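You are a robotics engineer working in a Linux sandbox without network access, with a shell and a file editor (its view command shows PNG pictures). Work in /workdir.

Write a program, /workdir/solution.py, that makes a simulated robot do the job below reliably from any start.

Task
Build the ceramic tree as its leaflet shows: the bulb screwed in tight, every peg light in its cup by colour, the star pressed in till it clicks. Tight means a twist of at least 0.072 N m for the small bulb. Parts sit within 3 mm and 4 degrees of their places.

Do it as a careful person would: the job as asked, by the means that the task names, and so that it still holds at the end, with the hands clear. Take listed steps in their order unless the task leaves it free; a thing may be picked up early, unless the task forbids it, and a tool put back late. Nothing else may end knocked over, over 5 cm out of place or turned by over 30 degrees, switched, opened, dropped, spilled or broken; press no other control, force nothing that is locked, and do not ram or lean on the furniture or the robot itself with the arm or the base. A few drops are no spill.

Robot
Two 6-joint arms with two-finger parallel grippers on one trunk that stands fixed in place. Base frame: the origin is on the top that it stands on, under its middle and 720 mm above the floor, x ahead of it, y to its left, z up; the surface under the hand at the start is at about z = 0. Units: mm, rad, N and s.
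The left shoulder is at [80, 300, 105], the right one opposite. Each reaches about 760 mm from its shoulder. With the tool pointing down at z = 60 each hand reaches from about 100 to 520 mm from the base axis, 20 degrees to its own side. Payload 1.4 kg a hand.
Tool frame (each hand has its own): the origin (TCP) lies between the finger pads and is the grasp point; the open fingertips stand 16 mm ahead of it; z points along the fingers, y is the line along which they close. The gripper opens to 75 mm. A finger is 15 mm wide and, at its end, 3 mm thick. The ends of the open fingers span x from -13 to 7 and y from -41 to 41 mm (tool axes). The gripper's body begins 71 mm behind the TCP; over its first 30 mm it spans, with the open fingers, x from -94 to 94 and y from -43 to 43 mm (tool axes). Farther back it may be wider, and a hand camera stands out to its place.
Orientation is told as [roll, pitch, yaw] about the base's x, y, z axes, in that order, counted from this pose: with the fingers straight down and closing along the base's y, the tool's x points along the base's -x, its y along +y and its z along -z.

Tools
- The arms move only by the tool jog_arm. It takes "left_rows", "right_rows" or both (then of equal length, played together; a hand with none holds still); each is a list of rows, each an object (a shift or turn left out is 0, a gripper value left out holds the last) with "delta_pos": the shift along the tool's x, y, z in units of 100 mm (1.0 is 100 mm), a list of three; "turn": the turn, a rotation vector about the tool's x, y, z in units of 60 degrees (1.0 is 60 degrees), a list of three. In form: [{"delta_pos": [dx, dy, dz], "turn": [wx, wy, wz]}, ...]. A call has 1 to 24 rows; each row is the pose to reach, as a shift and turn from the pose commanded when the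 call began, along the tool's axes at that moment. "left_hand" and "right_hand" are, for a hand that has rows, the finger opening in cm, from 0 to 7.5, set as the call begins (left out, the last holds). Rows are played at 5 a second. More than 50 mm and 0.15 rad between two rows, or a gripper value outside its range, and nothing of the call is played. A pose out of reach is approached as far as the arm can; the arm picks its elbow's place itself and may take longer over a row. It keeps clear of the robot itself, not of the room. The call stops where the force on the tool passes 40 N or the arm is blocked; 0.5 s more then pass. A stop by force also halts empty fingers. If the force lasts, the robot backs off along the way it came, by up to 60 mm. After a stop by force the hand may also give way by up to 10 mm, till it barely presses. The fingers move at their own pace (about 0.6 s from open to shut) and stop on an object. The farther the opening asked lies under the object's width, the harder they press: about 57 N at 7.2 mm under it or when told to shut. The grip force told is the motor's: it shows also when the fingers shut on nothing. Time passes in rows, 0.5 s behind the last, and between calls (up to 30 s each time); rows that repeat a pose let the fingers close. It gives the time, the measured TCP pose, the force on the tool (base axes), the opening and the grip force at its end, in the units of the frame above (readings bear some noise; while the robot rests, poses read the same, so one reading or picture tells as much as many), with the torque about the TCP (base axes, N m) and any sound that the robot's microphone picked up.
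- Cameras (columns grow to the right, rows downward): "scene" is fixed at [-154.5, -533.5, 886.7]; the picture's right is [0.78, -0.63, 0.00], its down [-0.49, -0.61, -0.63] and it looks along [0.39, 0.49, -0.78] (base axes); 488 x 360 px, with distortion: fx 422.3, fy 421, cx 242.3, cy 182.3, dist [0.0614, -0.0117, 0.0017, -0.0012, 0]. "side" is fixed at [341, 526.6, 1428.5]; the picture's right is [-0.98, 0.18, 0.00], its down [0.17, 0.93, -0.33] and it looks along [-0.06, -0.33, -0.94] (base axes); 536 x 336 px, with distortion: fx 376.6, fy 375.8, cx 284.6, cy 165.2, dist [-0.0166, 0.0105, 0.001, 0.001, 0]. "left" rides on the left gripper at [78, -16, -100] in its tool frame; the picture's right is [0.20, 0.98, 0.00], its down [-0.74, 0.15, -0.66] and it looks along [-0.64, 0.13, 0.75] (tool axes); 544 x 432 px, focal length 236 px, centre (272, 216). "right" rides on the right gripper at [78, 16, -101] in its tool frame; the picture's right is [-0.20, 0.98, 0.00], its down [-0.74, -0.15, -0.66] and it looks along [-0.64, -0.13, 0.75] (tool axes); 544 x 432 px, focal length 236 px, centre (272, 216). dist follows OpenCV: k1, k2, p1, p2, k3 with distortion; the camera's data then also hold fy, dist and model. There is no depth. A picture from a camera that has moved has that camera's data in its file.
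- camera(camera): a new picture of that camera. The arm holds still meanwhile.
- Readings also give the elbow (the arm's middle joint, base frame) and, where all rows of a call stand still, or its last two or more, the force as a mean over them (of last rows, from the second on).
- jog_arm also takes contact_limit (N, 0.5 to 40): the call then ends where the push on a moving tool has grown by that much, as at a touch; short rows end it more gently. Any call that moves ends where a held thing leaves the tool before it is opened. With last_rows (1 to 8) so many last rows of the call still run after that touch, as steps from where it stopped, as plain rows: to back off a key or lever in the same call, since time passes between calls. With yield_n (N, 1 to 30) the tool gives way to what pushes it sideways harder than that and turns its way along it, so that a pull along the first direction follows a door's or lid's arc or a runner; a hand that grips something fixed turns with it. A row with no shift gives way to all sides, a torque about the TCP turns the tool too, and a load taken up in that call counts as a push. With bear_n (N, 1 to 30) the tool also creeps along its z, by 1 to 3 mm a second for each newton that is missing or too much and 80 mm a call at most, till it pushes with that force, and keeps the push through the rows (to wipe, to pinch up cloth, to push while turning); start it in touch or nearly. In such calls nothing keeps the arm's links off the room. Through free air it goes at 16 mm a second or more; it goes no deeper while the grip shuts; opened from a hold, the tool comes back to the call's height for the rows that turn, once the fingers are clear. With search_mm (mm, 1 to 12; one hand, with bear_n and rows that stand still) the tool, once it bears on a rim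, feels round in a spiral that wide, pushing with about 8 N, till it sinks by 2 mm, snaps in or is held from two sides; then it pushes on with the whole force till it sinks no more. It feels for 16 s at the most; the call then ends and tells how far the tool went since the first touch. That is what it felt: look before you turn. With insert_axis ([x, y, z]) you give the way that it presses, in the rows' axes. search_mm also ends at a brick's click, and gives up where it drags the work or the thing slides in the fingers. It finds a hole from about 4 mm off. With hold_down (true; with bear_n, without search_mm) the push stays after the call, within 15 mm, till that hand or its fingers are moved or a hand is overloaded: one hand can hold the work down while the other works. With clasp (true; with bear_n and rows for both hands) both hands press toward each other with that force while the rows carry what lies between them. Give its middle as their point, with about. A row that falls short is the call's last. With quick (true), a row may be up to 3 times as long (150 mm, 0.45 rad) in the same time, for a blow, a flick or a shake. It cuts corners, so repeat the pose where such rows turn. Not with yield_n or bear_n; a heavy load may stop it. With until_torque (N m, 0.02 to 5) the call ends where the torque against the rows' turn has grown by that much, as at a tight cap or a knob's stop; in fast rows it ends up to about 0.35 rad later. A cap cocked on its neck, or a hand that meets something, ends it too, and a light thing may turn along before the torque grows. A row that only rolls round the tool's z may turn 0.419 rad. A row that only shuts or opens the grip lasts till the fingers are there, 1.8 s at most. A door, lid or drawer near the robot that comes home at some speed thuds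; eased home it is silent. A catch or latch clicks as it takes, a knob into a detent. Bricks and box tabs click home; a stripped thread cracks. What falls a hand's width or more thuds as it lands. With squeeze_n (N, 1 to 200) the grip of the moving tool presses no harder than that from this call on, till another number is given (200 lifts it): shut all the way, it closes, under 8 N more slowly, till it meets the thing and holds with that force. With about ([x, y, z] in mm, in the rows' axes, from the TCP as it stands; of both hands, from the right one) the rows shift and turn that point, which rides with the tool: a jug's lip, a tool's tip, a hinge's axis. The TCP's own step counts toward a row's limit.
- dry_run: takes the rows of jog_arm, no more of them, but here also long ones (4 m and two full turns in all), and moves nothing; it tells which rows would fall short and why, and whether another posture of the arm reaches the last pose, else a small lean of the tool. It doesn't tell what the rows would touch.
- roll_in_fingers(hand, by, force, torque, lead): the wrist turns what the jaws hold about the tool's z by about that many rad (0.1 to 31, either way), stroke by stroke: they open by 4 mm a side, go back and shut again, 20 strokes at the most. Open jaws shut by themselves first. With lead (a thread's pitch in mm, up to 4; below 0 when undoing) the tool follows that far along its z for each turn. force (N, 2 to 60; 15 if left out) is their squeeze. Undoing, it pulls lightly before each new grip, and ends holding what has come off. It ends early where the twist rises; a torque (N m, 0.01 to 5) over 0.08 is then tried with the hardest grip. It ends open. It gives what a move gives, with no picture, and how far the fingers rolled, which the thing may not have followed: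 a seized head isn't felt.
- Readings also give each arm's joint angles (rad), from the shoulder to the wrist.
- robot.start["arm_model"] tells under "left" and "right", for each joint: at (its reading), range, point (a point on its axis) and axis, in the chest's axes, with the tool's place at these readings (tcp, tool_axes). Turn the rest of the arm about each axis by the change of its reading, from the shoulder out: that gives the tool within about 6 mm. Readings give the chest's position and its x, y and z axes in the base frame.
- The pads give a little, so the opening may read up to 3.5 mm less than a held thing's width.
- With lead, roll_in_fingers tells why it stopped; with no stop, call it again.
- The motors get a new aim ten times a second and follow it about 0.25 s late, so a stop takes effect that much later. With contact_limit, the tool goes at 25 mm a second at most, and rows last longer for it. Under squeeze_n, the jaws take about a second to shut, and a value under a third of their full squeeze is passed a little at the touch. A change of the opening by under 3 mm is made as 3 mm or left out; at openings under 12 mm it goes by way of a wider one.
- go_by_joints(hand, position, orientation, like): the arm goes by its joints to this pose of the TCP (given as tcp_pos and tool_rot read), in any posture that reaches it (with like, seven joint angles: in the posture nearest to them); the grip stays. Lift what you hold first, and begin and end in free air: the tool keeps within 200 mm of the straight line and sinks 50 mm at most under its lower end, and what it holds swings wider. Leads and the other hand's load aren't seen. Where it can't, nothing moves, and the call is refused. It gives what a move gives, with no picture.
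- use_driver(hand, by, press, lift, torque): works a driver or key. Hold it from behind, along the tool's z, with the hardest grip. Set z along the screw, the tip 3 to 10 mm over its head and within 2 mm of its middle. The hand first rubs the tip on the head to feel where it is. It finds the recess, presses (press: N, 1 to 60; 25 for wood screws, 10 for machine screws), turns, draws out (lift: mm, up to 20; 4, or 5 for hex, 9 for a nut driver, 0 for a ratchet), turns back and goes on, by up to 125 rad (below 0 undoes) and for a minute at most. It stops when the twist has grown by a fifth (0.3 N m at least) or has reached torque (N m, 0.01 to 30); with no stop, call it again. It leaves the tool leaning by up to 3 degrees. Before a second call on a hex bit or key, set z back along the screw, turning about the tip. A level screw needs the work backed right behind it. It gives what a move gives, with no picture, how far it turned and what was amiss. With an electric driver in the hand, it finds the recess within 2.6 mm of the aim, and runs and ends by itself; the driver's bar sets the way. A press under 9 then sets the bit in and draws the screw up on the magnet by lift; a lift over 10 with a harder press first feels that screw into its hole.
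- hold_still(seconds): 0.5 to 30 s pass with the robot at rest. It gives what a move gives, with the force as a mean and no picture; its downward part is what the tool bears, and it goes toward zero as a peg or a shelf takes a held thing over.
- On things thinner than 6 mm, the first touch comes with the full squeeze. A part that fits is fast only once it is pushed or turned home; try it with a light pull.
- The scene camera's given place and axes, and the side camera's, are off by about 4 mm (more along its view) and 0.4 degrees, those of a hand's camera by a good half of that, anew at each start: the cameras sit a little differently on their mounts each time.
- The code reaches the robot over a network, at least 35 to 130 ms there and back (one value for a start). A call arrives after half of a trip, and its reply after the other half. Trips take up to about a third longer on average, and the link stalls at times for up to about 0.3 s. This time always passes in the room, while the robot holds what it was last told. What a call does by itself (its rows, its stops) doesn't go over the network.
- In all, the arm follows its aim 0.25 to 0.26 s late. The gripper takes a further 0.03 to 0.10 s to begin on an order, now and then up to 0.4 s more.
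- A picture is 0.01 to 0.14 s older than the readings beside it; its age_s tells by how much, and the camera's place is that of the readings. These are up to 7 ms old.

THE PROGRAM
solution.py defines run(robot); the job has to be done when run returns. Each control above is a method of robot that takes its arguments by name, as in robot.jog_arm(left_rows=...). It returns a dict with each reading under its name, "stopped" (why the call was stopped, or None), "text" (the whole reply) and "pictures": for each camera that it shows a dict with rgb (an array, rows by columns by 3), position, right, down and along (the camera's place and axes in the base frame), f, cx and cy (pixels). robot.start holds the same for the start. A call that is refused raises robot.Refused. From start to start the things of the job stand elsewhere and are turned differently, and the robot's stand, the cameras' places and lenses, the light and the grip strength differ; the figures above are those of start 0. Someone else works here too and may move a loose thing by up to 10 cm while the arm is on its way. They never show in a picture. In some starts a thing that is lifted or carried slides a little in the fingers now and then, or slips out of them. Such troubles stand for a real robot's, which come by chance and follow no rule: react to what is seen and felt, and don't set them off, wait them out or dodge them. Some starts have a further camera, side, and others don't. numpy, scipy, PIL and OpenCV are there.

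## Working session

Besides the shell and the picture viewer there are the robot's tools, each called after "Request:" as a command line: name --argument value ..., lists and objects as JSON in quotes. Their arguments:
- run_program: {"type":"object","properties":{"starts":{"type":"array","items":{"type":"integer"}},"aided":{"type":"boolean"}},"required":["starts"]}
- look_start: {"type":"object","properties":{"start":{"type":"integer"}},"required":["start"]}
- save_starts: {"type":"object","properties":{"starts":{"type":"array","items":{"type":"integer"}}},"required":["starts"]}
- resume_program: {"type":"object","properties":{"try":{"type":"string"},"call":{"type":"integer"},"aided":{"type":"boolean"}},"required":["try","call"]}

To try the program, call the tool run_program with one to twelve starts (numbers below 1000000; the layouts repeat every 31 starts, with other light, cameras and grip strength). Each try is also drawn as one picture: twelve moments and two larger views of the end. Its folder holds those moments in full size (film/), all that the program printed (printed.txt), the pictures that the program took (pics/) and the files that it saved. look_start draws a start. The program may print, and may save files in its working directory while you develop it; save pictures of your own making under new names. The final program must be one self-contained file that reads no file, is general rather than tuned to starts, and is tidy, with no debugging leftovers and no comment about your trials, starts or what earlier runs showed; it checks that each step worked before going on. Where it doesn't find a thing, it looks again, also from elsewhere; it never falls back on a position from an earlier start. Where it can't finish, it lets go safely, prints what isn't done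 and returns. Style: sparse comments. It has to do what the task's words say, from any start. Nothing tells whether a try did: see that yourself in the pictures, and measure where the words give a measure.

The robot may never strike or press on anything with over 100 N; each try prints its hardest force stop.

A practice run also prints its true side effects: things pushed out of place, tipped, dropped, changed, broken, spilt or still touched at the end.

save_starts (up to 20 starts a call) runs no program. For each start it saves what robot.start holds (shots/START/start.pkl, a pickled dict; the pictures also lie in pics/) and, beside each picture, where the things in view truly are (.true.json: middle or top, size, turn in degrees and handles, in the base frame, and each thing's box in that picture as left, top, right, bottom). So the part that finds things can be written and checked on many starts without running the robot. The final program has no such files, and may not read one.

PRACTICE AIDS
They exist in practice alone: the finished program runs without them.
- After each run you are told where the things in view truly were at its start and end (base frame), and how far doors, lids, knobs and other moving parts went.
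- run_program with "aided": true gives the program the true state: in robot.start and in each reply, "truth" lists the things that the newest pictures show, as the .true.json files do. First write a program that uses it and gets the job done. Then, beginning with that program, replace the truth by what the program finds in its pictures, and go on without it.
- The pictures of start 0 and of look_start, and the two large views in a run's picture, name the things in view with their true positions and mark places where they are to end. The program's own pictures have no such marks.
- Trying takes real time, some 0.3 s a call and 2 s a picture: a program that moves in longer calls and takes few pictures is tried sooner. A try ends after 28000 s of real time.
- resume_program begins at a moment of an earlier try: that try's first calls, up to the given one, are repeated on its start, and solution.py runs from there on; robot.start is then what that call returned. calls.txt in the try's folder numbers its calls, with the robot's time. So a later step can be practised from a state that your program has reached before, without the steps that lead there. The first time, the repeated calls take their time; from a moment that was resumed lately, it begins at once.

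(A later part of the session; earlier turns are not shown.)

Request:
resume_program --try "022_start110" --call 83 --aided true

```text
start 110: the program ran to its end; ended at 158 s after 8 calls; force stops 0; side effects: none; picture: runs/023_start110/film.png
truly, at the start (base frame, mm): large tree tier middle [439.0, 438.0, 43.0], turned 105.0 degrees; yellow peg light middle [145.0, -193.0, 6.0], turned 87.0 degrees; red peg light middle [295.0, 352.0, 27.0], turned 0.0 degrees; yellow peg light middle [230.0, -349.0, 27.0], turned 153.0 degrees; red peg light middle [122.0, 261.0, 6.0], turned 90.0 degrees; yellow peg light middle [180.0, -455.0, 17.0], turned 24.0 degrees; medium tree tier middle [340.0, -256.0, 41.0], turned -2.0 degrees; blue peg light middle [190.0, -158.0, 27.0], turned 152.0 degrees; blue peg light middle [220.0, 305.0, 29.0], turned -90.0 degrees; blue peg light middle [212.0, -294.0, 29.0], turned -93.0 degrees; small tree tier middle [386.0, 42.0, 39.0], turned -30.0 degrees; orange peg light middle [292.0, 393.0, 27.0], turned 91.0 degrees; orange peg light middle [250.0, -257.0, 16.0], turned -95.0 degrees; orange peg light middle [253.0, -418.0, 27.0], turned 131.0 degrees; small bulb middle [288.0, -373.0, 37.0], turned -93.0 degrees; yellow star middle [368.0, -377.0, 43.0], turned -93.0 degrees
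truly, at the end (base frame, mm): large tree tier middle [439.0, 438.0, 43.0], turned 105.0 degrees; red peg light middle [202.0, 535.0, 17.0], turned -69.0 degrees; red peg light middle [295.0, 352.0, 27.0], turned 0.0 degrees; yellow peg light middle [230.0, -349.0, 27.0], turned 153.0 degrees; red peg light middle [122.0, 261.0, 6.0], turned 90.0 degrees; yellow peg light middle [180.0, -455.0, 17.0], turned 24.0 degrees; medium tree tier middle [340.0, -256.0, 41.0], turned -2.0 degrees; blue peg light middle [238.0, 409.0, 27.0], turned 83.0 degrees; blue peg light middle [190.0, -158.0, 27.0], turned 152.0 degrees; blue peg light middle [220.0, 305.0, 29.0], turned -90.0 degrees; blue peg light middle [212.0, -294.0, 29.0], turned -93.0 degrees; small tree tier middle [386.0, 42.0, 39.0], turned -30.0 degrees; orange peg light middle [292.0, 393.0, 27.0], turned 91.0 degrees; orange peg light middle [250.0, -257.0, 16.0], turned -95.0 degrees; orange peg light middle [253.0, -418.0, 27.0], turned 131.0 degrees; small bulb middle [245.0, 136.0, 76.0], turned -21.0 degrees
start [247.5 127.6  90.7] [-0.7, -3.3, 0.0] 20.9 
bear [247.6 127.4  88.4] [0.6, 0.2, 4.0] 21.3 
rest [247.9 126.8  88.9] [-0.9, -1.0, -1.0] 21.3 
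[([245.0, 136.0, 76.0], 0)]
open [248.2 126.6  88.9] [0.2, -1.4, -0.7] 34.2 
[([245.0, 136.0, 76.0], 0)]
[([245.0, 136.0, 76.0], 0)]
calls 8 pics 4 cpu 1
```

```bash
cd /workdir && wc -l src/* && cat mk.sh && cat src/70_job*
```

```text
  173 src/10_geom.py
  154 src/20_sight.py
  192 src/30_shapes.py
  155 src/35_room.py
  106 src/40_calib.py
  158 src/45_find.py
  174 src/50_arm.py
  214 src/55_plan.py
  601 src/70_job.py
 1927 total
#!/bin/sh
cd /workdir; cat src/*.py "$@" > solution.py; python3 -m py_compile solution.py && wc -l solution.py
# ---------------------------------------------------------------- the job

# Postures of the left arm, high over its half of the table; the right arm mirrors them.
OUTLOOKS = np.array([
    [-0.5, 0.3, 1.2, 1.4, -0.2, -1.2], [-0.1, 0.4, 1.5, 1.4, 0.8, -1.0], [0.6, -0.3, 1.8, 1.3, -0.1, -1.1],
    [0.8, 0.0, 2.0, 1.2, 0.5, -1.5], [0.3, -0.2, 2.2, 1.4, 0.9, -1.1], [-0.4, -0.3, 2.2, 0.4, 0.5, -1.6],
    [-0.5, -0.4, 2.0, 1.3, 0.5, -0.8], [0.8, -0.3, 2.0, 1.4, 0.0, 1.2], [0.1, -0.2, 1.8, 1.4, 0.3, 1.6],
    [-0.1, -0.1, 2.0, 1.2, -0.7, 1.6], [-0.5, 0.1, 1.9, 1.0, -1.0, 1.4]])
RAISED = np.array([0.0, 0.2, 1.3, 1.3, 0.0, 0.0])
PARKED = np.array([0.4, -0.4, 1.8, 1.3, 0.0, 0.0])
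# Where to feel for a hole: along the line of sight, in which a picture tells least, and across it.
PROBES = [(0, 0), (2, 0), (-2, 0), (1, 1.7), (-1, -1.7), (-1, 1.7), (1, -1.7), (4, 0), (-4, 0)]


def mirrored(q, arm):
    return q * [arm.sign, 1, 1, 1, arm.sign, arm.sign]


def as_it_is(part):
    return part


def plan_points(step):
    return np.stack(np.meshgrid(np.arange(0, 640, step), np.arange(-680, 680, step), indexing='ij'), -1)


def rough_board(shape, views, sign):
    """The best overlap of a board's outline with the wood on one side of the table."""
    grid = plan_points(5.0)
    points = np.dstack([grid, np.full(grid.shape[:2], BOARD_TOP)])
    votes = np.zeros(grid.shape[:2], 'f4')
    for view in views:
        labels = view.colours(points)
        votes += (labels & WOOD > 0) * 1.0 - (labels & TABLE > 0)
    fit = cv2.boxFilter(np.sign(votes), -1, tuple((shape.half[1::-1] / 2.5).astype(int)), borderType=cv2.BORDER_CONSTANT)
    best = np.where(sign * grid[..., 1] > 100, fit, -1).argmax()
    return Thing(shape, standing([*grid.reshape(-1, 2)[best], 0]))


class Job:
    def __init__(self, robot):
        self.robot, self.arms = robot, [Arm(robot, 'left'), Arm(robot, 'right')]
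        self.room = self.calibration = None
        self.busy = self.target = None  # the arm that isn't parked, and the seat that it makes for
        self.failures = 0  # in a row

    # -------- looking

    def survey(self):
        views = []
        for arm in self.arms:
            arm.errors = ARM_USUAL
            arm.relax()
            arm.glide([mirrored(RAISED, arm)])
            for q in OUTLOOKS:
                arm.glide([mirrored(q, arm)])
                views.append(arm.look())
            arm.glide([mirrored(PARKED, arm)])
        boards = [rough_board(WORK_BOARD, views, 1), rough_board(PARTS_BOARD, views, -1)]
        self.calibration = Calibration(self.arms, boards)
        if self.calibration.learn(views, (50, 30, 14, 6, 3, 2)) < 0.75:
            raise Trouble('the boards were not found')
        self.calibration.fix_boards()
        self.room = Room(self.arms, boards)
        self.find_missing(views)
        for part in self.room.parts:
            part.sure = True

    def find_missing(self, views):
        for shape in sorted(dict.fromkeys(PARTS), key=lambda shape: -shape.reach):
            find(self.room, shape, views)

    def look(self, arm):
        """A new picture; it refines the calibration and shows which loose parts have moved."""
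        view = arm.look()
        self.calibration.learn([view], (3, 2))
        view.eye = arm.eye(view.state)
        if arm.held:
            self.measure_held(arm, view)
            return view
        for part in self.room.parts:
            if part.seat not in self.room.built:
                value = credit(self.room, part.shape, part.pose, [view], part)
                if value is not None and (part.lost or norm(part.pose[0] - view.eye[0]) < 290):
                    part.lost = value < 0.3
        self.find_missing([view])
        return view

    def measure_held(self, arm, view):
        """Refines how the part lies in the fingers; it may have slid or swung between the pads."""
        shape, was = arm.held.shape, arm.held.pose
        if arm.width < shape.width - 6:
            raise Trouble(f'the {shape.name} is not in the fingers')
        if not self.room.in_sight(view.eye[0], compose(arm.pose(), was)[0] + 5 * UP):
            return
        view = view.from_tool()

        def refined(pose, shift, swing, reaches):
            return fit(shape, pose, [view], carry(pose[0] - PAD) @ np.diag([shift, 0.6, shift, 0.015, swing, 0.015]), reaches)

        def merit(pose):
            hits, count = agreement(shape, pose, view, 0.7)
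            return likeness(shape, pose, view)[0] + hits / max(count, 60)

        slid = [(PAD + [x, 0, z] + spin(1, a) @ (was[0] - PAD), spin(1, a) @ was[1])
                for x in range(-6, 7, 3) for z in range(-6, 10, 3) for a in rad([-50, -25, 0, 25, 50, 180])]
        slid = [was] + sorted(slid, key=lambda pose: -likeness(shape, pose, view)[0])[:5]
        moved = max((refined(pose, 2.5, 0.2, (9, 5, 3, 2)) for pose in slid),
                    key=lambda pose: merit(pose) - 0.01 * min(norm(gap(pose, was) * [1, 1, 1, 12, 12, 12]), 20))
        kept = refined(was, 0.8, 0.03, (5, 3, 2))
        arm.held.pose = moved if merit(moved) > max(merit(kept) + 0.2, 1) else kept

    def locate(self, host, view):
        """Where a picture shows a seat's host to be. What stands on a tier moves with it."""
        tier = host in self.room.parts
        pose = fit(host.shape, host.pose, [view], np.diag([1, 1, 0.7, 0.004, 0.004, 0.03 if tier else 0.003]), (5, 3, 2))
        if agreement(host.shape, pose, view)[0] < 25 or angle(unit(view.eye[0] - host.point(30))) > rad(75):
            return host.pose
        if tier:
            host.pose = pose
            for part in self.room.parts:
                if part.seat and part.seat.host is host:
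                    part.pose = part.seat.pose()
        return pose

    def loose(self, shape):
        return [part for part in self.room.known(shape) if part.seat not in self.room.built]

    def tour(self, point=None):
        """Pictures from the outlooks that are clear and, if a point is given, face it."""
        if self.busy:
            yield self.look(self.busy)
        for arm in sorted(self.arms, key=lambda arm: arm is not self.busy):
            for q in mirrored(OUTLOOKS, arm):
                eye, axes = arm.eye((q,))
                facing = point is None or angle(unit(point - eye), axes[:, 2]) < 0.7 and norm(point - eye) < 420
                if facing and self.room.clearances(arm, q, arm.spheres()).min() > 15:
                    self.travel(arm, q)
                    yield self.look(arm)

    def search(self, shape):
        """Looks over the table till a missing part of this shape shows."""
        views, known = [], len(self.room.known(shape))
        for view in self.tour():
            views.append(view)
            if len(self.room.known(shape)) > known:
                return
        self.room.mirages.clear()
        find(self.room, shape, views)
        if len(self.room.known(shape)) <= known:
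            raise Trouble(f'a {shape.name} is not to be seen')

    def examine(self, part):
        """Looks at a newly found part from close above, to be sure of it and of how it lies."""
        shape, point, views = part.shape, part.point(part.shape.middle), []

        def nearby():
            return [other for other in self.room.known(shape)
                    if not other.sure and norm(other.point(shape.middle) - point) < 40 + shape.radius]

        for arm, q in vantages(self.room, point, shape.radius):
            self.travel(arm, q)
            views.append(self.look(arm))
        for other in nearby():
            other.lost = True
        find(self.room, shape, views)
        if not nearby():
            self.room.mirages.append(point)
        for other in nearby():
            other.sure = True

    def inspect(self):
        """Looks the tree over; a light that doesn't show in its cup counts as lost."""
        views = list(self.tour(self.room.stand.point(100)))
        for part in self.room.parts:
            if part.seat in self.room.built and isinstance(part.seat.host.shape, Tier):
                value = credit(self.room, part.shape, part.pose, views, part)
                part.lost = value is not None and value < 0.3

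    # -------- moving

    def travel(self, arm, goal):
        if self.busy not in (None, arm):
            self.park()
        self.busy = arm
        for corner in route(self.room, arm, goal):
            arm.glide([corner], 25 if arm.held else 35)

    def park(self):
        if self.busy:
            self.travel(self.busy, mirrored(PARKED, self.busy))
            self.busy = None

    def reach(self, arm, part, grip, form=as_it_is):
        """Brings the open fingers round a part, or round what form makes of it."""
        shape = part.shape

        def tool():
            return tuple(poses[grip] for poses in grip_poses(self.room, form(part).shape, form(part).pose)[0])

        planned = tool()
        part.snags[self.arms.index(arm)] += 4 * ((GRIPS * GRIPS[grip]).sum((2, 3)) > 2.85)
        arm.grip(form(part).shape.width + SPARE)
        self.travel(arm, arm.joints(shifted(planned, min(HOVER, part.seat.lift if part.seat else HOVER) * UP)))
        view = self.look(arm)
        if isinstance(shape, Lamp) and not upright(part.pose) and (credit(self.room, shape, part.pose, [view], part) or 1) < 0.7:
            part.lost = True
            find(self.room, shape, [view])
        if not part.lost:
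            part.pose = fit(shape, part.pose, [view], doubt_about(shape, part.pose, 1.0, 0.5, 0.02, 0.05), (7, 4, 2))
        if part.lost or norm(gap(tool(), planned) * [1, 1, 1, 20, 20, 20]) > 6:
            raise Trouble(f'the {shape.name} has moved')
        arm.slide(shifted(tool(), 12 * UP))
        arm.settle(shifted(tool(), 12 * UP), PAD, 1.5)
        arm.settle(tool(), PAD, 0.55)
        if norm(arm.miss(tool(), PAD)[:3]) > 3:
            raise Trouble(f'the fingers did not get round the {shape.name}')

    def grasp(self, arm, part, widest=0):
        shape, hold = part.shape, compose(invert(arm.pose()), part.pose)
        with contextlib.suppress(Trouble):
            arm.grip(0, shape.squeeze, 8)
        if not shape.width - 5 < arm.width < max(shape.width, widest) + 4:
            part.lost = True
            raise Trouble(f'the fingers missed the {shape.name}')
        self.room.parts.remove(part)
        part.snags[:] = 0
        off_middle = (hold[0] + shape.waist * hold[1][:, 2])[1]
        arm.held, part.pose, part.seat = part, shifted(hold, -off_middle * EY), None

    def release(self, arm):
        part, arm.held = arm.held, None
        part.pose = compose(arm.pose(), part.pose)
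        self.room.parts.append(part)
        arm.grip(max(part.shape.width, arm.width) + SPARE, part.shape.squeeze, 6)
        arm.slide(shifted(arm.pose(), HOVER * UP))
        return part

    def take(self, arm, part, grip, form=as_it_is):
        lift = part.seat.lift if part.seat else HOVER
        self.reach(arm, part, grip, form)
        self.grasp(arm, part, form(part).shape.width)
        arm.slide(shifted(arm.pose(), lift * UP), 6)
        self.look(arm)

    def fetch(self, part):
        """Lifts a lying lamp that no square grip reaches into the open."""
        def bundle(stand_in, height, shift):
            spot = part.point(height)
            return Thing(stand_in, standing([*(spot + shift)[:2], self.room.floor(spot)]))

        ways = catches(part.shape)
        costs = part.snags + [[grip_costs(self.room, arm, way[0], bundle(*way).pose) + extra for arm in self.arms]
                              for *way, extra in ways]
        if np.isinf(costs.min()):
            raise Trouble(f'the {part.shape.name} is out of reach')
        k, side, *grip = np.unravel_index(costs.argmin(), costs.shape)
        arm, way = self.arms[side], ways[k][:3]
        self.reach(arm, part, tuple(grip), lambda _: bundle(*way))
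        stand_in = Thing(way[0], compose(invert(arm.pose()), bundle(*way).pose))
        self.grasp(arm, part, part.shape.height)
        with contextlib.suppress(Trouble):  # the lamp may swing into line as it leaves the table
            arm.slide(shifted(arm.pose(), 6 * UP), 3)
        arm.slide(shifted(arm.pose(), HOVER * UP), 6)
        self.lay_down(arm, stand_in)

    def lay_down(self, arm, stand_in=None):
        """Lets the held part go just over a free spot, whichever way it lies in the fingers."""
        shape = arm.held.shape
        if not stand_in:
            stand_in = Thing(Bundle(shape, shape.height), ((arm.spheres()[:, 2:].sum(1).max() + 1.5) * UP, DOWNWARD))
        options = [(*placing(self.room, arm, stand_in, seat), seat) for seat in open_spots(self.room, stand_in.shape)]
        if not any(np.isfinite(cost) for _, cost, _ in options):
            raise Trouble(f'there is no free spot for the {shape.name}')
        turn, _, seat = min(options, key=lambda option: option[1])
        goal = compose(compose(seat.pose(), turn), invert(stand_in.pose))
        self.travel(arm, arm.joints(shifted(goal, HOVER * UP)))
        arm.slide(shifted(goal, 4 * UP), 5)
        arm.settle(goal, PAD, 0.8)
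        part = self.release(arm)
        part.lost, part.sure = True, False
        self.look(arm)

    def aside(self, arm):
        shape = arm.held.shape
        seats = (open_spots if isinstance(shape, Lamp) and self.failures > 3 else spare_seats)(self.room, shape)
        return min(seats, key=lambda seat: placing(self.room, arm, arm.held, seat)[1], default=self.target)

    def put(self, arm, seat):
        """Sets the held part into a seat or, if it is held too awkwardly for that, aside."""
        part = arm.held
        if np.isinf(placing(self.room, arm, part, seat)[1]):
            seat = self.aside(arm)
        turn, cost = placing(self.room, arm, part, seat, min(self.failures, 3))
        if np.isinf(cost):
            return self.lay_down(arm)
        place, above = seat.pose(), seat.depth + 4

        def tool(height):
            return shifted(compose(compose(place, turn), invert(part.pose)), height * UP)

        self.travel(arm, arm.joints(tool(seat.lift)))
        for _ in range(4):
            view = self.look(arm)
            if seat.host and not isinstance(part.shape, Tier):
                place = compose(self.locate(seat.host, view), seat.place)
            miss = arm.miss(tool(above), part.pose[0])
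            if norm(miss[3:]) > 0.12 and np.isinf(pose_costs(self.room, arm, tuple(a[None] for a in tool(0)), arm.width + 8, seat.lift, 0)):
                raise Trouble(f'the {part.shape.name} has turned in the fingers')
            if norm(miss[:3]) <= 3:
                break
            arm.slide(tool(above + 1), 5)
            arm.settle(tool(above), part.pose[0], 0.9)
        self.lower(arm, seat, tool(0))
        self.check(arm, self.release(arm), seat)

    def feel_in(self, arm, rim, depth):
        """Dips the held part's foot into a hole, here and there if it meets the rim; returns the shift that went in."""
        foot = arm.held.pose[0]
        sight = unit((rim[1] @ (foot - arm.mount[0])) * [1, 1, 0])
        for along, across in PROBES:
            shift = along * sight + across * np.cross(UP, sight)
            arc = arm.slopes(foot)[:3, 1] / arm.slopes(foot)[2, 1]
            arm.settle(shifted(rim, shift + 4 * arc), foot, 0.35, way=arc)
            for force in (0, 2.5, 4.5):
                sunk = arm.miss(rim, foot)[2]
                if sunk < depth + 0.5:
                    arm.dip(foot, 3 - min(sunk, 0), force)
            sunk = arm.miss(rim, foot)[2]
            if sunk > depth:
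                return shift
            arm.dip(foot, -4.5 - sunk)
        arm.slide(shifted(rim, 14 * UP))
        raise Trouble(f'the {arm.held.shape.name} did not go in')

    def lower(self, arm, seat, goal):
        """Takes the held part down to the bottom of its seat; if it won't go there, it is lifted off again."""
        shape, foot = arm.held.shape, arm.held.pose[0]
        arm.sounds = ''
        if seat.host:
            goal = shifted(goal, self.feel_in(arm, shifted(goal, seat.depth * UP), min(4.5, seat.depth / 2)))
        if isinstance(shape, Tier):
            arm.settle(shifted(goal, 3 * UP), foot, 0.4, 5)
        arm.settle(goal, foot, 0.5, 3)
        crowning = shape is STAR and seat in self.room.built
        if not (self.press(arm) if crowning else arm.miss(goal, foot)[2] > -4.5):
            arm.slide(shifted(goal, (seat.depth + 14) * UP))
            raise Trouble(f'the {shape.name} did not go home')
        if crowning:
            with contextlib.suppress(Trouble):
                off = (seat.host.seat.pose()[0] - self.locate(seat.host, arm.look())[0]) * [1, 1, 0]
                arm.settle(shifted(arm.pose(), off), foot, 1.0, 4)

    def press(self, arm):
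        """Pushes down, harder and harder, till a catch is heard to take."""
        def clicked():
            return 'snap' in arm.sounds or 'click' in arm.sounds

        with contextlib.suppress(Trouble):
            for force in range(6, 40, 3):
                if not clicked():
                    arm.bear(force)
            arm.bear(0)
        return clicked()

    def check(self, arm, part, seat):
        """Sees whether a part that was let go sits in its seat; if not, it counts as loose."""
        shape = part.shape
        part.seat, part.sure = seat if seat.host else None, bool(seat.host)
        view = self.look(arm)
        if not seat.host:
            return
        tier = isinstance(shape, Tier)
        place = seat.pose() if tier else compose(self.locate(seat.host, view), seat.place)
        doubt = np.diag([1.5, 1.5, 1.5, 0.02, 0.02, 0.06] if tier else [0.7, 0.7, 3, 0.04, 0.04, 0.05])
        pose = fit(shape, place, [view], doubt, (9, 5, 3, 2))
        self.off = off = gap(pose, place)
        self.value = value = credit(self.room, shape, pose, [view], part)
        gone = value is not None and value < 0.4
        part.pose = pose if tier else seat.pose()
        clicked = shape is STAR and seat in self.room.built
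        if not clicked and (gone or norm(off[:3]) > (3.5 if tier else 5.5) or norm(off[3:5]) > rad(3 if tier else 10)):
            part.pose, part.seat, part.lost, part.sure = pose, None, gone, not gone
            raise Trouble(f'the {shape.name} does not sit right')

    def recover(self, trouble):
        """Gets the hand free after a step that went wrong."""
        self.failures += 1
        arm = self.busy
        if not arm:
            return
        if arm.held and arm.width < arm.held.shape.width - 6:
            arm.held = None
        with contextlib.suppress(Trouble):
            if not arm.held and arm.reply[f'{arm.side}_finger_force'] > 2:
                arm.grip(min(max(arm.width, 12) + SPARE, 75))
            if self.room.clearances(arm, arm.q, arm.spheres()).min() < 8:
                arm.slide(shifted(arm.pose(), 25 * UP))

    def holding(self):
        return self.busy and self.busy.held

    def withdraw(self):
        """Sets down what is still held and takes the hands away."""
        for _ in range(3):
            try:
                if self.holding():
                    self.put(self.busy, self.aside(self.busy))
                return self.park()
            except Trouble as trouble:
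                self.recover(trouble)
        if self.holding():
            arm = self.busy
            for _ in range(10):
                arm.slide(shifted(arm.pose(), (2 - self.room.clearances(arm, arm.q, arm.spheres()).min()) * UP))
            self.release(arm)

    # -------- building

    def pick(self, shape, parts, seats):
        """Takes up the part that is the easiest to bring to one of the seats, or does what has to come first."""
        def by_tips(part):
            return Thing(STAR_TIPS, part.pose, part.seat)

        doubtful = [part for part in parts if not part.sure]
        if not parts:
            return self.search(shape)
        if doubtful:
            return self.examine(doubtful[0])
        plans = [(as_it_is, 1), (as_it_is, 0.2), (by_tips, 0.5)][:3 if shape is STAR else 2]
        for form, margin in plans:
            k, arm, grip, self.target = next_move(self.room, [*map(form, parts)], seats, min(self.failures, 3), margin)
            if isinstance(shape, Lamp) and not upright(parts[k].pose) and (not arm or parts[k].snags.max() > 10):
                return self.fetch(parts[k])
            if arm:
                return self.take(arm, parts[k], grip, form)
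        parts[k].sure = False
        raise Trouble(f'no grip brings the {shape.name} to its place')

    def transfer(self, shape, parts, seats):
        """One try at bringing one of the parts, or the one that is held, nearer to one of the seats."""
        try:
            if not self.holding():
                self.pick(shape, parts, seats)
            if self.holding():
                stuck = not self.target or self.failures % 5 == 4
                self.put(self.busy, self.aside(self.busy) if stuck else self.target)
                self.failures = 0
        except Trouble as trouble:
            self.recover(trouble)

    def install(self, shape, seats):
        """Fills the seats with parts of one shape."""
        self.room.built.update(dict.fromkeys(seats, shape))
        self.failures = 0
        for _ in range(16 + 6 * len(seats)):
            if not self.room.empty_seats(shape):
                return
            if self.failures < 10:
                self.transfer(shape, self.loose(shape), self.room.empty_seats(shape))
        self.withdraw()
        raise Trouble(f'the {shape.name} could not be brought to its place')

    def make_room(self):
        """Takes away the parts that the large tier would cover, touch or hem in at an arm's foot."""
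        def too_near(part):
            middle = part.point(part.shape.height / 2)
            at_foot = any(norm((middle - arm.footing()[0])[:2]) < 105 for arm in self.arms)
            space = 130 if at_foot else 25 if part.shape.height > 60 else 15
            return not part.seat and self.room.off_tree(middle) < space

        self.failures = 0
        for _ in range(24):
            near = self.holding() or next((part for part in self.room.parts if part.shape is not LARGE and too_near(part)), None)
            if not near:
                return
            if self.failures < 10:
                self.transfer(near.shape, [] if near.lost else [near], spare_seats(self.room, near.shape))
        raise Trouble('there is no room for the tree')

    def straighten(self, tier):
        """Brings a seated tier to the tree's axis and the leaflet's bearing."""
        for _ in range(3):
            seat, off = tier.seat, gap(tier.seat.pose(), tier.pose)
            if norm(off[:2]) < 1.8 and abs(off[5]) < rad(1.8):
                return
            costs = np.array([grip_costs(self.room, arm, tier.shape, tier.pose) for arm in self.arms])
            if np.isinf(costs.min()):
                return
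            side, *grip = np.unravel_index(costs.argmin(), costs.shape)
            arm, self.target = self.arms[side], seat
            self.reach(arm, tier, tuple(grip))
            self.grasp(arm, tier)
            self.look(arm)
            goal = compose(seat.pose(), invert(tier.pose))
            arm.slide(shifted(goal, 2 * UP), 2)
            arm.settle(shifted(goal, 2 * UP), tier.pose[0], 0.35)
            arm.settle(goal, tier.pose[0], 0.5, 2)
            self.check(arm, self.release(arm), seat)

    def stroke(self, arm, bulb, turns, squeeze):
        """Turns the bulb once through the given grips and returns the twists that the wrist met."""
        tools = bulb.point(BULB.waist) - turns @ PAD, turns
        path, twists = arm.joints(tools), []
        arm.settle((tools[0][0], turns[0]), PAD, 0.6)
        arm.grip(0, squeeze, 8)
        if arm.width < BULB.width - 6:
            bulb.seat, bulb.lost = None, True
            raise Trouble('the bulb is not in its socket')
        for half in np.array_split(path[1:], 2):
            arm.glide(half, 40, False, 2)
            twists.append(STIFFNESS[5] * (half[-1] - arm.q)[5])
        arm.grip(BULB.width + SPARE)
        arm.glide(path[::-1], 42, False)
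        view, stand = self.look(arm), self.room.stand
        seen = self.locate(stand, view)
        stand.pose = shifted(stand.pose, (seen[0] - stand.pose[0]) * [0.5, 0.5, 0])
        guess = compose(seen, standing([0, 0, bulb.pose[0][2] - stand.pose[0][2]]))
        foot = fit(BULB, guess, [view], np.diag([0.2, 0.2, 2, 0.005, 0.005, 0.005]), (5, 3, 2))[0]
        bulb.pose = shifted(stand.pose, np.clip((foot - seen[0])[2], BULB_HOME - 1, BULB_LOOSE + 2) * UP)
        return twists

    def tighten(self, bulb):
        """Screws the bulb down, till the fingers slip on it with well over the twist that is asked."""
        costs = np.array([grip_costs(self.room, arm, BULB, bulb.pose)[:, VERTICAL] for arm in self.arms])
        for steps in (18, 12, 6):
            sums = sum(np.roll(costs, k, 1) for k in range(steps + 1))
            if np.isfinite(sums.min()):
                break
        else:
            raise Trouble('there is no room to turn the bulb')
        side, first = np.unravel_index(sums.argmin(), sums.shape)
        arm, stand, squeeze, idle = self.arms[side], self.room.stand, 6, [0.07]
        self.reach(arm, bulb, (first, VERTICAL))
        turns = stand.pose[1] @ GRIPS[first - np.arange(steps + 1), VERTICAL]
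        turned = 0
        while turned < 220:
            # Fingers that slip on a tight bulb walk off it in a long stroke.
            length = steps if squeeze == 6 else 6
            twists, turned = self.stroke(arm, bulb, turns[:length + 1], squeeze), turned + length
            proud = bulb.pose[0][2] - stand.pose[0][2] - BULB_HOME
            self.screwed(proud, twists, squeeze)
            if proud > 2:
                idle += twists
            elif squeeze > 6 and min(twists) - np.median(idle) > 1.5 * TIGHT:
                return arm.slide(shifted(arm.pose(), HOVER * UP))
            if squeeze > 6 or turned > 130 or proud < 2 and max(twists) - np.median(idle) > 0.5 * TIGHT:
                squeeze = np.clip(squeeze + 2, 14, 20)
        raise Trouble('the bulb is not tight')

    def screwed(self, proud, twists, squeeze):
        print(f'   screw #{_n(self)} {proud:.1f} {twists[0]:.2f} {twists[1]:.2f} {squeeze}')

    def screw_in(self, socket):
        self.install(BULB, [socket])
        self.tighten(self.room.filling(socket))

    def stack(self, shape, seat):
        self.install(shape, [seat])
        self.straighten(self.room.filling(seat))

    def insist(self, step, *details):
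        for _ in range(2):
            try:
                return step(*details)
            except Trouble as trouble:
                self.recover(trouble)
        step(*details)

    def build(self):
        self.insist(self.survey)
        stand, lights = self.room.stand, []
        self.insist(self.screw_in, Seat(stand, standing([0, 0, BULB_LOOSE]), 5))
        self.make_room()
        for shape, height, turn, pegs in LEAFLET:
            over_bulb = BULB_HOME + BULB.height + 14 - height
            seat = Seat(stand, standing([0, 0, height], rad(turn)), COLLAR, max(HOVER, over_bulb))
            self.insist(self.stack, shape, seat)
            tier = self.room.filling(seat)
            cups = [Seat(tier, standing(cup - PEG_STEM * UP), PEG_STEM) for cup in shape.cups]
            for peg in dict.fromkeys(pegs):
                lights.append((peg, [cup for cup, wanted in zip(cups, pegs) if wanted is peg]))
                with contextlib.suppress(Trouble):
                    self.install(*lights[-1])
            self.insist(self.stack, shape, seat)
        self.install(STAR, [Seat(tier, standing([0, 0, SMALL.height - STAR_STEM]), STAR_STEM, STAR_LIFT)])
        self.insist(self.inspect)
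        for peg, cups in lights:
            self.install(peg, cups)


def run(robot):
    job = Job(robot)
    try:
        job.build()
    except Trouble as trouble:
        fitted = [shape for seat, shape in job.room.built.items() if job.room.filling(seat)] if job.room else []
        left = [shape.name for shape in dict.fromkeys(PARTS) if fitted.count(shape) < PARTS.count(shape)]
        print(f'The tree is not finished: {trouble}. Not in place: {", ".join(left) or "nothing else"}.')
    with contextlib.suppress(Trouble):
        job.withdraw()
```

```bash
cd /workdir && cat src/50_arm.py src/55_plan.py
```

```text
# ---------------------------------------------------------------- motion

PAD = np.array([0, 0, 10.0])  # the spot between the pads that meets a part's waist
FRICTION = np.array([0.008, 0.007, 0.010, 0.011, 0.0118, 0.0105])  # how far an unloaded joint trails its aim
SCATTER = np.array([0.0011, 0.0026, 0.0022, 0.0011, 0.0011, 0.0011])  # of a joint's small steps


def spaced(base, corners, pace):
    """Joint rows along straight legs in joint space, about pace mm apart."""
    rows = []
    for a, b in zip(corners, corners[1:]):
        p, R = forward(base, np.linspace(a, b, 7))
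        turn = norm(rotvec(np.swapaxes(R[:-1], 1, 2) @ R[1:]), axis=1)
        length = 6 * max(norm(np.diff(p, axis=0), axis=1).max(), 300 * turn.max())
        rows.extend(np.linspace(a, b, int(length / pace) + 2)[1:])
    return np.array(rows)


class Arm(Linkage):
    """Moves in joint space, leading each joint's aim by its friction."""

    def __init__(self, robot, side):
        self.robot, self.side, self.sign = robot, side, 1 if side == 'left' else -1
        start = robot.start
        points, picture = start['arm_model'][side]['point'], start['pictures'][side]
        base = np.array(start['chest position']) + [points[0][0], points[0][1], points[1][2]]
        super().__init__(base, compose(invert(self.read(start)), self.camera_pose(picture)))
        self.grey = picture['rgb'][345:420, 190:370].mean((0, 1)).astype('f4')
        self.friction, self.droop, self.play = FRICTION.copy(), np.zeros(6), np.zeros(6)
        self.q = self.aim = inverse(base, self.read(start))
        self.held = None  # a part, with its pose in the tool's frame
        self.sounds = ''
        self.note(start)

    def read(self, reply):
        R = Rotation.from_euler('xyz', reply[f'{self.side}_tool_rot']).as_matrix()
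        return np.array(reply[f'{self.side}_tcp_pos'], float), R @ DOWNWARD

    @staticmethod
    def camera_pose(picture):
        axes = np.array([picture['right'], picture['down'], picture['along']]).T
        return np.array(picture['position'], float), rot(rotvec(axes))

    def note(self, reply):
        q = inverse(self.base, self.read(reply))
        self.play = np.clip(self.play + (q - self.q) / 0.004, -1, 1)
        self.q, self.width, self.reply = q, reply[f'{self.side}_width'], reply
        self.sounds += str(reply.get('heard', ''))

    def call(self, control, **arguments):
        try:
            self.note(control(**arguments))
        except self.robot.Refused as refusal:
            raise Trouble(f'a move of the {self.side} arm was refused: {refusal}') from refusal

    def strain(self):
        return self.aim - self.q

    def pose(self):
        return self.tool(self.q, self.strain(), self.play)

    def look(self):
        picture = self.robot.camera(camera=self.side)['pictures'][self.side]
        q = inverse(self.base, compose(self.camera_pose(picture), invert(self.mount)))
        return View(picture, self, (q, self.strain(), self.play))

    def lead(self, q, force=0.0):
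        """How far the aim lies ahead of a resting arm that bears its load and presses down with force."""
        load = self.held.shape.weight if self.held else 0
        rise = (carry(forward(0, q)[1] @ PAD) @ jacobian(0, q))[2]
        return self.droop + rise * (load - force) / 1000 / STIFFNESS

    def lag(self, q):
        return self.friction + 0.1 * abs(weight_torque(self.base, q)) / STIFFNESS

    def relax(self):
        """Aims at where the arm is, which also makes the aim known again."""
        self.aim = self.q + self.lead(self.q)
        p, R = forward(self.base, self.aim)
        turn = Rotation.from_matrix(R @ DOWNWARD).as_euler('xyz')
        self.call(self.robot.go_by_joints, hand=self.side, position=p.tolist(), orientation=turn.tolist())

    def rows(self, aims):
        p, R = compose(invert(forward(self.base, self.aim)), forward(self.base, aims))
        return {f'{self.side}_rows': [{'delta_pos': a.tolist(), 'turn': w.tolist()}
                                      for a, w in zip(p / 100, rotvec(R) / rad(60))]}

    def jog(self, aims, **options):
        aims = spaced(self.base, [self.aim, *np.clip(aims, LOWEST + 0.01, HIGHEST - 0.01)], 43)
        for part in np.array_split(aims, (len(aims) + 20) // 21):
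            self.call(self.robot.jog_arm, **self.rows(part), **options)
            self.aim = part[-1]
            if self.reply['stopped'] or 'out of reach' in self.reply['text']:
                why = self.reply['stopped'] or 'out of reach'
                with contextlib.suppress(Trouble):
                    self.relax()
                raise Trouble(f'the {self.side} arm stopped: {why}')

    def glide(self, corners, pace=35, learn=True, force=0.0):
        path = spaced(self.base, [self.q, *corners], pace)
        steps = np.diff([self.q, *path], axis=0)
        ways = np.clip(steps / 0.0007, -1, 1)
        rests = path + [self.lead(q, force) for q in path]
        aims = rests + self.lag(path) * ways
        self.jog([*aims, aims[-1], aims[-1], aims[-1], rests[-1]])
        short = np.clip(path[-1] - self.q, -0.008, 0.008) * (abs(steps[-4:].sum(0)) > 0.02) * (learn and not self.held)
        self.droop = self.droop + 0.1 * short
        self.friction = np.clip(self.friction + 0.1 * short * ways[-1], 0.5 * FRICTION, 2 * FRICTION)

    def slide(self, goal, pace=8):
        """Takes the tool straight to a pose, or as near as the joints allow."""
        way, weights = gap(goal, self.pose()), np.array([1, 1, 1, 60, 60, 60])
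        ends = LOWEST + 0.03, HIGHEST - 0.03
        path = [np.clip(self.q, *ends)]
        for share in np.linspace(1, 0, int(norm(way * weights) / 15) + 2)[1:]:
            stop = nudged(goal, -share * way)
            path.append(least_squares(lambda q: weights * gap(stop, self.tool(q)), path[-1], bounds=ends, max_nfev=15, xtol=1e-4).x)
        self.glide(path[1:], pace, False)

    def miss(self, goal, point):
        """The twist, about a point in the tool's frame, that is left to the goal."""
        return gap(*(compose(pose, (point, np.eye(3))) for pose in (goal, self.pose())))

    def slopes(self, point):
        return carry(self.pose()[1] @ point) @ jacobian(self.base, self.q)

    def settle(self, goal, point, tolerance, tries=7, way=UP):
        """Brings a point that rides with the tool to its goal, by the joints that do so most surely.

        A miss along the given way counts for less.
        """
        weights = np.diag([1, 1, 0.45, 25, 25, 25])
        weights[:2, 2] = -way[:2]
        for _ in range(tries):
            miss = weights @ self.miss(goal, point)
            if norm(miss[:2]) < tolerance and norm(miss[2:]) < 2 * tolerance:
                return
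            J, options = weights @ self.slopes(point), []
            for used in np.array(list(itertools.product((0, 1), repeat=6)))[1:]:
                change = np.linalg.solve((J * used).T @ (J * used) + 100 * np.eye(6), (J * used).T @ miss)
                options.append((np.sum((miss - J @ change) ** 2) + np.sum((J * used * SCATTER) ** 2), change))
            change = min(options, key=lambda option: option[0])[1]
            if abs(change).max() > 0.015:
                self.glide([self.q + change], 3, False)
            else:
                self.pulse(change)

    def pulse(self, change):
        """Moves joints by a few mrad: a brief push past their friction, then rest."""
        rest = self.q + self.lead(self.q)
        push = np.sign(change) * (abs(change) > 0.0005) * (1.2 * self.lag(self.q) + abs(change) * 2.5)
        self.jog([rest + push, rest + change])

    def dip(self, point, depth, force=0.0):
        """Lowers a point by the shoulder alone, which keeps it on a true arc; farther, if the force needs that."""
        lever = -self.slopes(point)[2, 1]
        if force:
            depth = max(depth, force * lever ** 2 / 1000 / STIFFNESS[1])
        self.glide([self.q + np.eye(6)[1] * depth / lever], 3, False)

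    def bear(self, force):
        self.jog([self.q + self.lead(self.q, force)] * 4)

    def grip(self, opening, squeeze=200, rows=4):
        self.jog([self.q + self.lead(self.q)] * rows, **{f'{self.side}_hand': opening / 10}, squeeze_n=squeeze)

    def spheres(self):
        hand = hand_spheres(self.width, self.sign)
        if not self.held:
            return hand
        (p, R), own = self.held.pose, self.held.shape.spheres
        return np.vstack([np.c_[p + own[:, :3] @ R.T, own[:, 3]], hand])


# ---------------------------------------------------------------- planning

SPARE = 12.0  # how much wider than a part the fingers open
RANDOM = np.random.default_rng(0)


def upright(pose):
    return pose[1][2, 2] > 0.7


def reachable(q):
    """How freely the joints can move there, with the elbow bent and the wrist kept off the base's axis."""
    wrist = chain(0, np.nan_to_num(q))[0][4]
    out = wrist[..., 0] * np.cos(q[..., 0]) + wrist[..., 1] * np.sin(q[..., 0])
    return np.where((out > 105) & (q[..., 1] > -0.8), np.minimum(leeway(q), 0.7 * (q[..., 2] - 0.5)), -1)


def grip_poses(room, shape, pose):
    """The tool's poses for all grips on a part at rest, and how far each had to be raised."""
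    R = pose[1] @ GRIPS
    waist = pose[0] + shape.waist * pose[1][:, 2]
    lowest = pose[0][2] + shape.shoulder if upright(pose) else room.floor(waist) + 1.5
    tips = np.array(list(itertools.product((-6, 6), (-shape.width / 2 - 9, shape.width / 2 + 9), (16,)))) - PAD
    rise = np.maximum(lowest - waist[2] - (R[..., 2, :] @ tips.T).min(-1), 0)
    return (waist - R @ PAD + rise[..., None] * UP, R), rise


def pose_costs(room, arm, tools, opening, lift, margin):
    """How awkward each tool pose is, with the way straight up from it; inf where it won't do."""
    costs = np.full(tools[0].shape[:-1], np.inf)
    q = np.stack([arm.joints(shifted(tools, h * UP)) for h in (0, lift / 3, lift)])
    free = reachable(q).min(0)
    ok = (free > 0.02 + 0.04 * margin) & (abs(q[2] - q[0]).max(-1) < 0.7)
    if ok.any():
        gaps = room.clearances(arm, q[:, ok], hand_spheres(opening, arm.sign)).min(0)
        gaps[:, -1] += 9  # the robot itself guards this gap, so a narrow one is worth a try
        crowded = np.where(gaps > 1.8 * margin - 1, (np.maximum(14 - gaps, 0) / 9) ** 2, np.inf).sum(-1)
        crowded += np.maximum(13 - gaps[:, -1], 0)
        eye, stem = compose(tools, arm.mount)[0][ok], compose(tools, (PAD, np.eye(3)))[0][ok] - 12 * UP
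        sight = np.linspace(eye, stem, 12, axis=1)[:, 1:9] + 10 * UP
        hidden = room.distances(sight, np.zeros(8), room.parts + room.furniture[:1]).min(-1) < 6
        flat = np.maximum(angle(unit(eye - stem)) - rad(65), 0) / rad(4)
        costs[ok] = crowded + 2 * hidden + flat + (np.maximum(0.25 - free[ok], 0) / 0.1) ** 2 + norm(q[0][ok][:, 4:], axis=1) ** 2 / 4
    return costs


def grip_costs(room, arm, shape, pose, lift=HOVER, margin=1.0):
    tools, rise = grip_poses(room, shape, pose)
    costs = pose_costs(room, arm, tools, shape.width + SPARE, lift, margin)
    ok, waist = np.isfinite(costs), pose[0] + shape.waist * pose[1][:, 2]
    shut = hand_spheres(shape.narrowest, arm.sign)
    others = [thing for thing in room.parts + room.furniture if room.gap_at(waist, [thing]) > 0]
    caught = room.distances(tools[0][ok][:, None] + apply(tools[1][ok][:, None], shut[:, :3]), shut[:, 3], others)
    costs[ok] += np.where(caught.min(-1) > 0.8, 0, np.inf)
    slant = np.arccos(np.clip(-tools[1][..., 2, 2], -1, 1))
    costs += slant ** 2 + (tools[1][..., 2, 1] / 0.2) ** 2 + np.where(rise < 5.5, rise / 4, np.inf)
    if isinstance(shape, Lamp):
        off_axis = np.arccos(abs(unit(GRIPS @ (arm.mount[0] - PAD))[..., 2]))
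        costs += np.maximum(rad(33) - off_axis, 0) / rad(10 if upright(pose) else 3)
    if isinstance(shape, Star):
        costs[abs(GRIPS[..., 1] @ shape.closing) < 0.99] = np.inf
    return costs


def catches(lamp):
    """Ways to catch a lying lamp anywhere and any way round, as (stand-in, height on the lamp, shift, cost by grip).

    With a shift the hand stays beside the lamp, wide open, and a finger sweeps it in.
    """
    snug, wide = Bundle(lamp, lamp.height), Bundle(lamp, 62)
    ways = [(snug, share * lamp.height, np.zeros(3), share != 0.5) for share in (0.5, 0.25, 0.75)]
    for way in heading(rad(np.arange(0, 360, 30))):
        ways.append((wide, lamp.middle, (29 - lamp.radius) * way, np.where(abs(GRIPS[..., 1] @ way) > 0.96, 4, np.inf)))
    return ways


def folded(costs, shape):
    """Each arm's least cost among grips that the part's symmetry makes alike."""
    return costs.reshape(2, shape.turns, -1).min(1)


def open_spots(room, shape):
    """Free places in the open to lay a part down for a new grip."""
    spots = []
    for x, y in itertools.product(range(200, 451, 50), range(-440, 441, 40)):
        floors = {room.floor(p) for p in circle(shape.radius + 25, 0, 8, (x, y, 0))}
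        foot = np.array([x, y, min(floors)], float)
        space = room.distances(foot[None] + 15 * UP, np.full(1, shape.radius + 35.0), room.parts + room.furniture).min()
        if len(floors) == 1 and space > 0 and room.off_tree(foot) > shape.radius + 50:
            spots.append((norm(foot[:2] - [330, 0]) - 4 * space, foot))
    feet = []
    for _, foot in sorted(spots, key=lambda spot: spot[0]):
        if len(feet) < 3 and all(norm(foot - other) > 140 for other in feet):
            feet.append(foot)
    if isinstance(shape, (Tier, Bundle)):
        return [Seat(None, standing(foot, a)) for foot in feet for a in rad([0, 30])]
    thickness = (STAR if shape is STAR_TIPS else shape).width
    return [Seat(None, lying(shape, foot + thickness / 2 * UP, a)) for foot in feet for a in rad(np.arange(0, 360, 60))]


def spare_seats(room, shape):
    return room.stores(shape) + open_spots(room, shape)


def next_move(room, parts, seats, noise, margin):
    """The part's index and the arm, grip and seat of the easiest move; the seat may be a stop on the way.

    Where no grip will do, the index comes with None for the rest.
    """
    shape = parts[0].shape

    def tables(pose, seat):
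        costs = np.array([grip_costs(room, arm, shape, pose, seat.lift if seat else HOVER, margin) for arm in room.arms])
        return costs + noise * RANDOM.random((2, 1, costs.shape[2]))

    def moves(origins, targets):
        a, b = (np.array([folded(costs, shape) for costs in group]) for group in (origins, targets))
        return a[:, None] + b

    picks = [tables(part.pose, part.seat) + part.snags for part in parts]
    places = [tables(seat.pose(), seat) for seat in seats]
    direct = moves(picks, places).min((2, 3))
    k, goal = min(zip(*linear_sum_assignment(np.minimum(direct, 40))), key=lambda pair: direct[pair])
    if direct[k, goal] > 12:
        count, seats = len(seats), seats + spare_seats(room, shape)
        places += [tables(seat.pose(), seat) for seat in seats[count:]]
        onward = dijkstra(moves(places, places).min((2, 3)) + 6, indices=goal if len(parts) > 1 else range(count), min_only=True)
        goal = np.argmin(moves([picks[k]], places)[0].min((1, 2)) + onward + 1e3 * np.isinf(onward))
    totals = picks[k].reshape(2, shape.turns, -1) + folded(places[goal], shape)[:, None]
    if not np.isfinite(totals.min()):
        return k, None, None, None
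    side, *grip = np.unravel_index(totals.argmin(), picks[k].shape)
    return k, room.arms[side], tuple(grip), seats[goal]


def placing(room, arm, held, seat, noise=0):
    """The turn about its axis with which a held part is set down most easily, and its cost."""
    shape = held.shape
    turns = standing([0, 0, 0], np.arange(shape.turns) * 2 * np.pi / shape.turns)
    tools = compose(compose(seat.pose(), turns), invert(held.pose))
    costs = pose_costs(room, arm, tools, max(shape.width, arm.width) + SPARE, seat.lift, 0)
    costs += noise * RANDOM.random(len(costs))
    if not upright(seat.pose()):
        costs += (tools[1][:, 2, 1] / 0.2) ** 2
    return (turns[0], turns[1][costs.argmin()]), costs.min()


def vantages(room, point, size):
    """An arm and up to two of its postures that show a spot from close above."""
    R = GRIPS[::2, VERTICAL - 6:VERTICAL + 7:2].reshape(-1, 3, 3)
    tools, options = (point - R @ [20, 0, 100 + size / 2], R), []
    for arm in room.arms:
        q, eyes = arm.joints(tools), compose(tools, arm.mount)[0]
        for k in np.flatnonzero(reachable(q) > 0.08):
            options.append((angle(unit(eyes[k] - point)) + 0.1 * norm(q[k] - arm.q), arm, q[k], eyes[k]))
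    chosen = []
    for _, arm, q, eye in sorted(options, key=lambda option: option[0]):
        if len(chosen) < 2 and all(arm is first and norm(eye - other) > 70 for first, _, other in chosen):
            others = [thing for thing in room.fixed + room.parts if room.gap_at(point, [thing]) > 0]
            if room.gap_at(np.linspace(point, eye, 30)[2:], others) > 4 and room.clearances(arm, q, arm.spheres()).min() > 12:
                chosen.append((arm, q, eye))
    return [(arm, q) for arm, q, _ in chosen]


def raised_postures(arm, q):
    p, R = arm.tool(q)
    straight = arm.joints((p + np.array([[30], [60], [110]]) * UP, R))
    leaned = q + np.array([[0.15], [0.3], [0.55]]) * [0, -1, 0, 0, 0, 0]
    levelled = leaned + np.array([[0.1], [0.2], [0.3]]) * [0, 0, -1, 1, 0, 0]
    return np.vstack([straight, leaned, levelled])


def route(room, arm, goal, margin=16.0):
    """The corners of a way in joint space that keeps clear of the room."""
    ends, hand = np.array([arm.q, goal]), arm.spheres()
    spots, end_gaps = arm.tool(ends)[0], room.clearances(arm, ends, hand)
    end_free = min(0.03, reachable(ends).min())

    def clear(a, b):
        q = np.vstack([a, spaced(arm.base, [a, b], 10)])
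        away = norm(arm.tool(q)[0][:, None] - spots, axis=2)
        need = np.minimum((end_gaps - 2 + 0.15 * away[..., None]).min(1), margin)
        return reachable(q).min() >= end_free - 0.01 and (room.clearances(arm, q, hand) >= need).all()

    for count in (0, 40, 150):
        nodes = [ends] + [raised_postures(arm, q) for q in (*ends, ends.mean(0))] + [[mirrored(RAISED, arm)]]
        about = ends[0] + RANDOM.random((count, 1)) * (ends[1] - ends[0]) - [0, 0.3, 0, 0, 0, 0]
        nodes = np.vstack(nodes + [about + RANDOM.normal(0, 0.35, (count, 6))])
        usable = reachable(nodes) > 0.03
        usable[usable] = room.clearances(arm, nodes[usable], hand).min(-1) > 3
        usable[:2] = True
        nodes = nodes[usable]
        lengths = norm((nodes[:, None] - nodes) * [3, 4, 3, 2, 2, 1], axis=2) + 0.7
        checked = {}
        for _ in range(150):
            before = dijkstra(lengths, indices=1, return_predecessors=True)[1]
            if before[0] < 0:
                break
            way = [0]
            while way[-1] != 1:
                way.append(before[way[-1]])
            for a, b in zip(way, way[1:]):
                if (a, b) not in checked:
                    checked[a, b] = clear(nodes[a], nodes[b])
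                if not checked[a, b]:
                    lengths[a, b] = lengths[b, a] = np.inf
                    break
            else:
                return nodes[way[1:]]
    if margin > 8:
        return route(room, arm, goal, 8.0)
    raise Trouble(f'no clear way for the {arm.side} arm')
```

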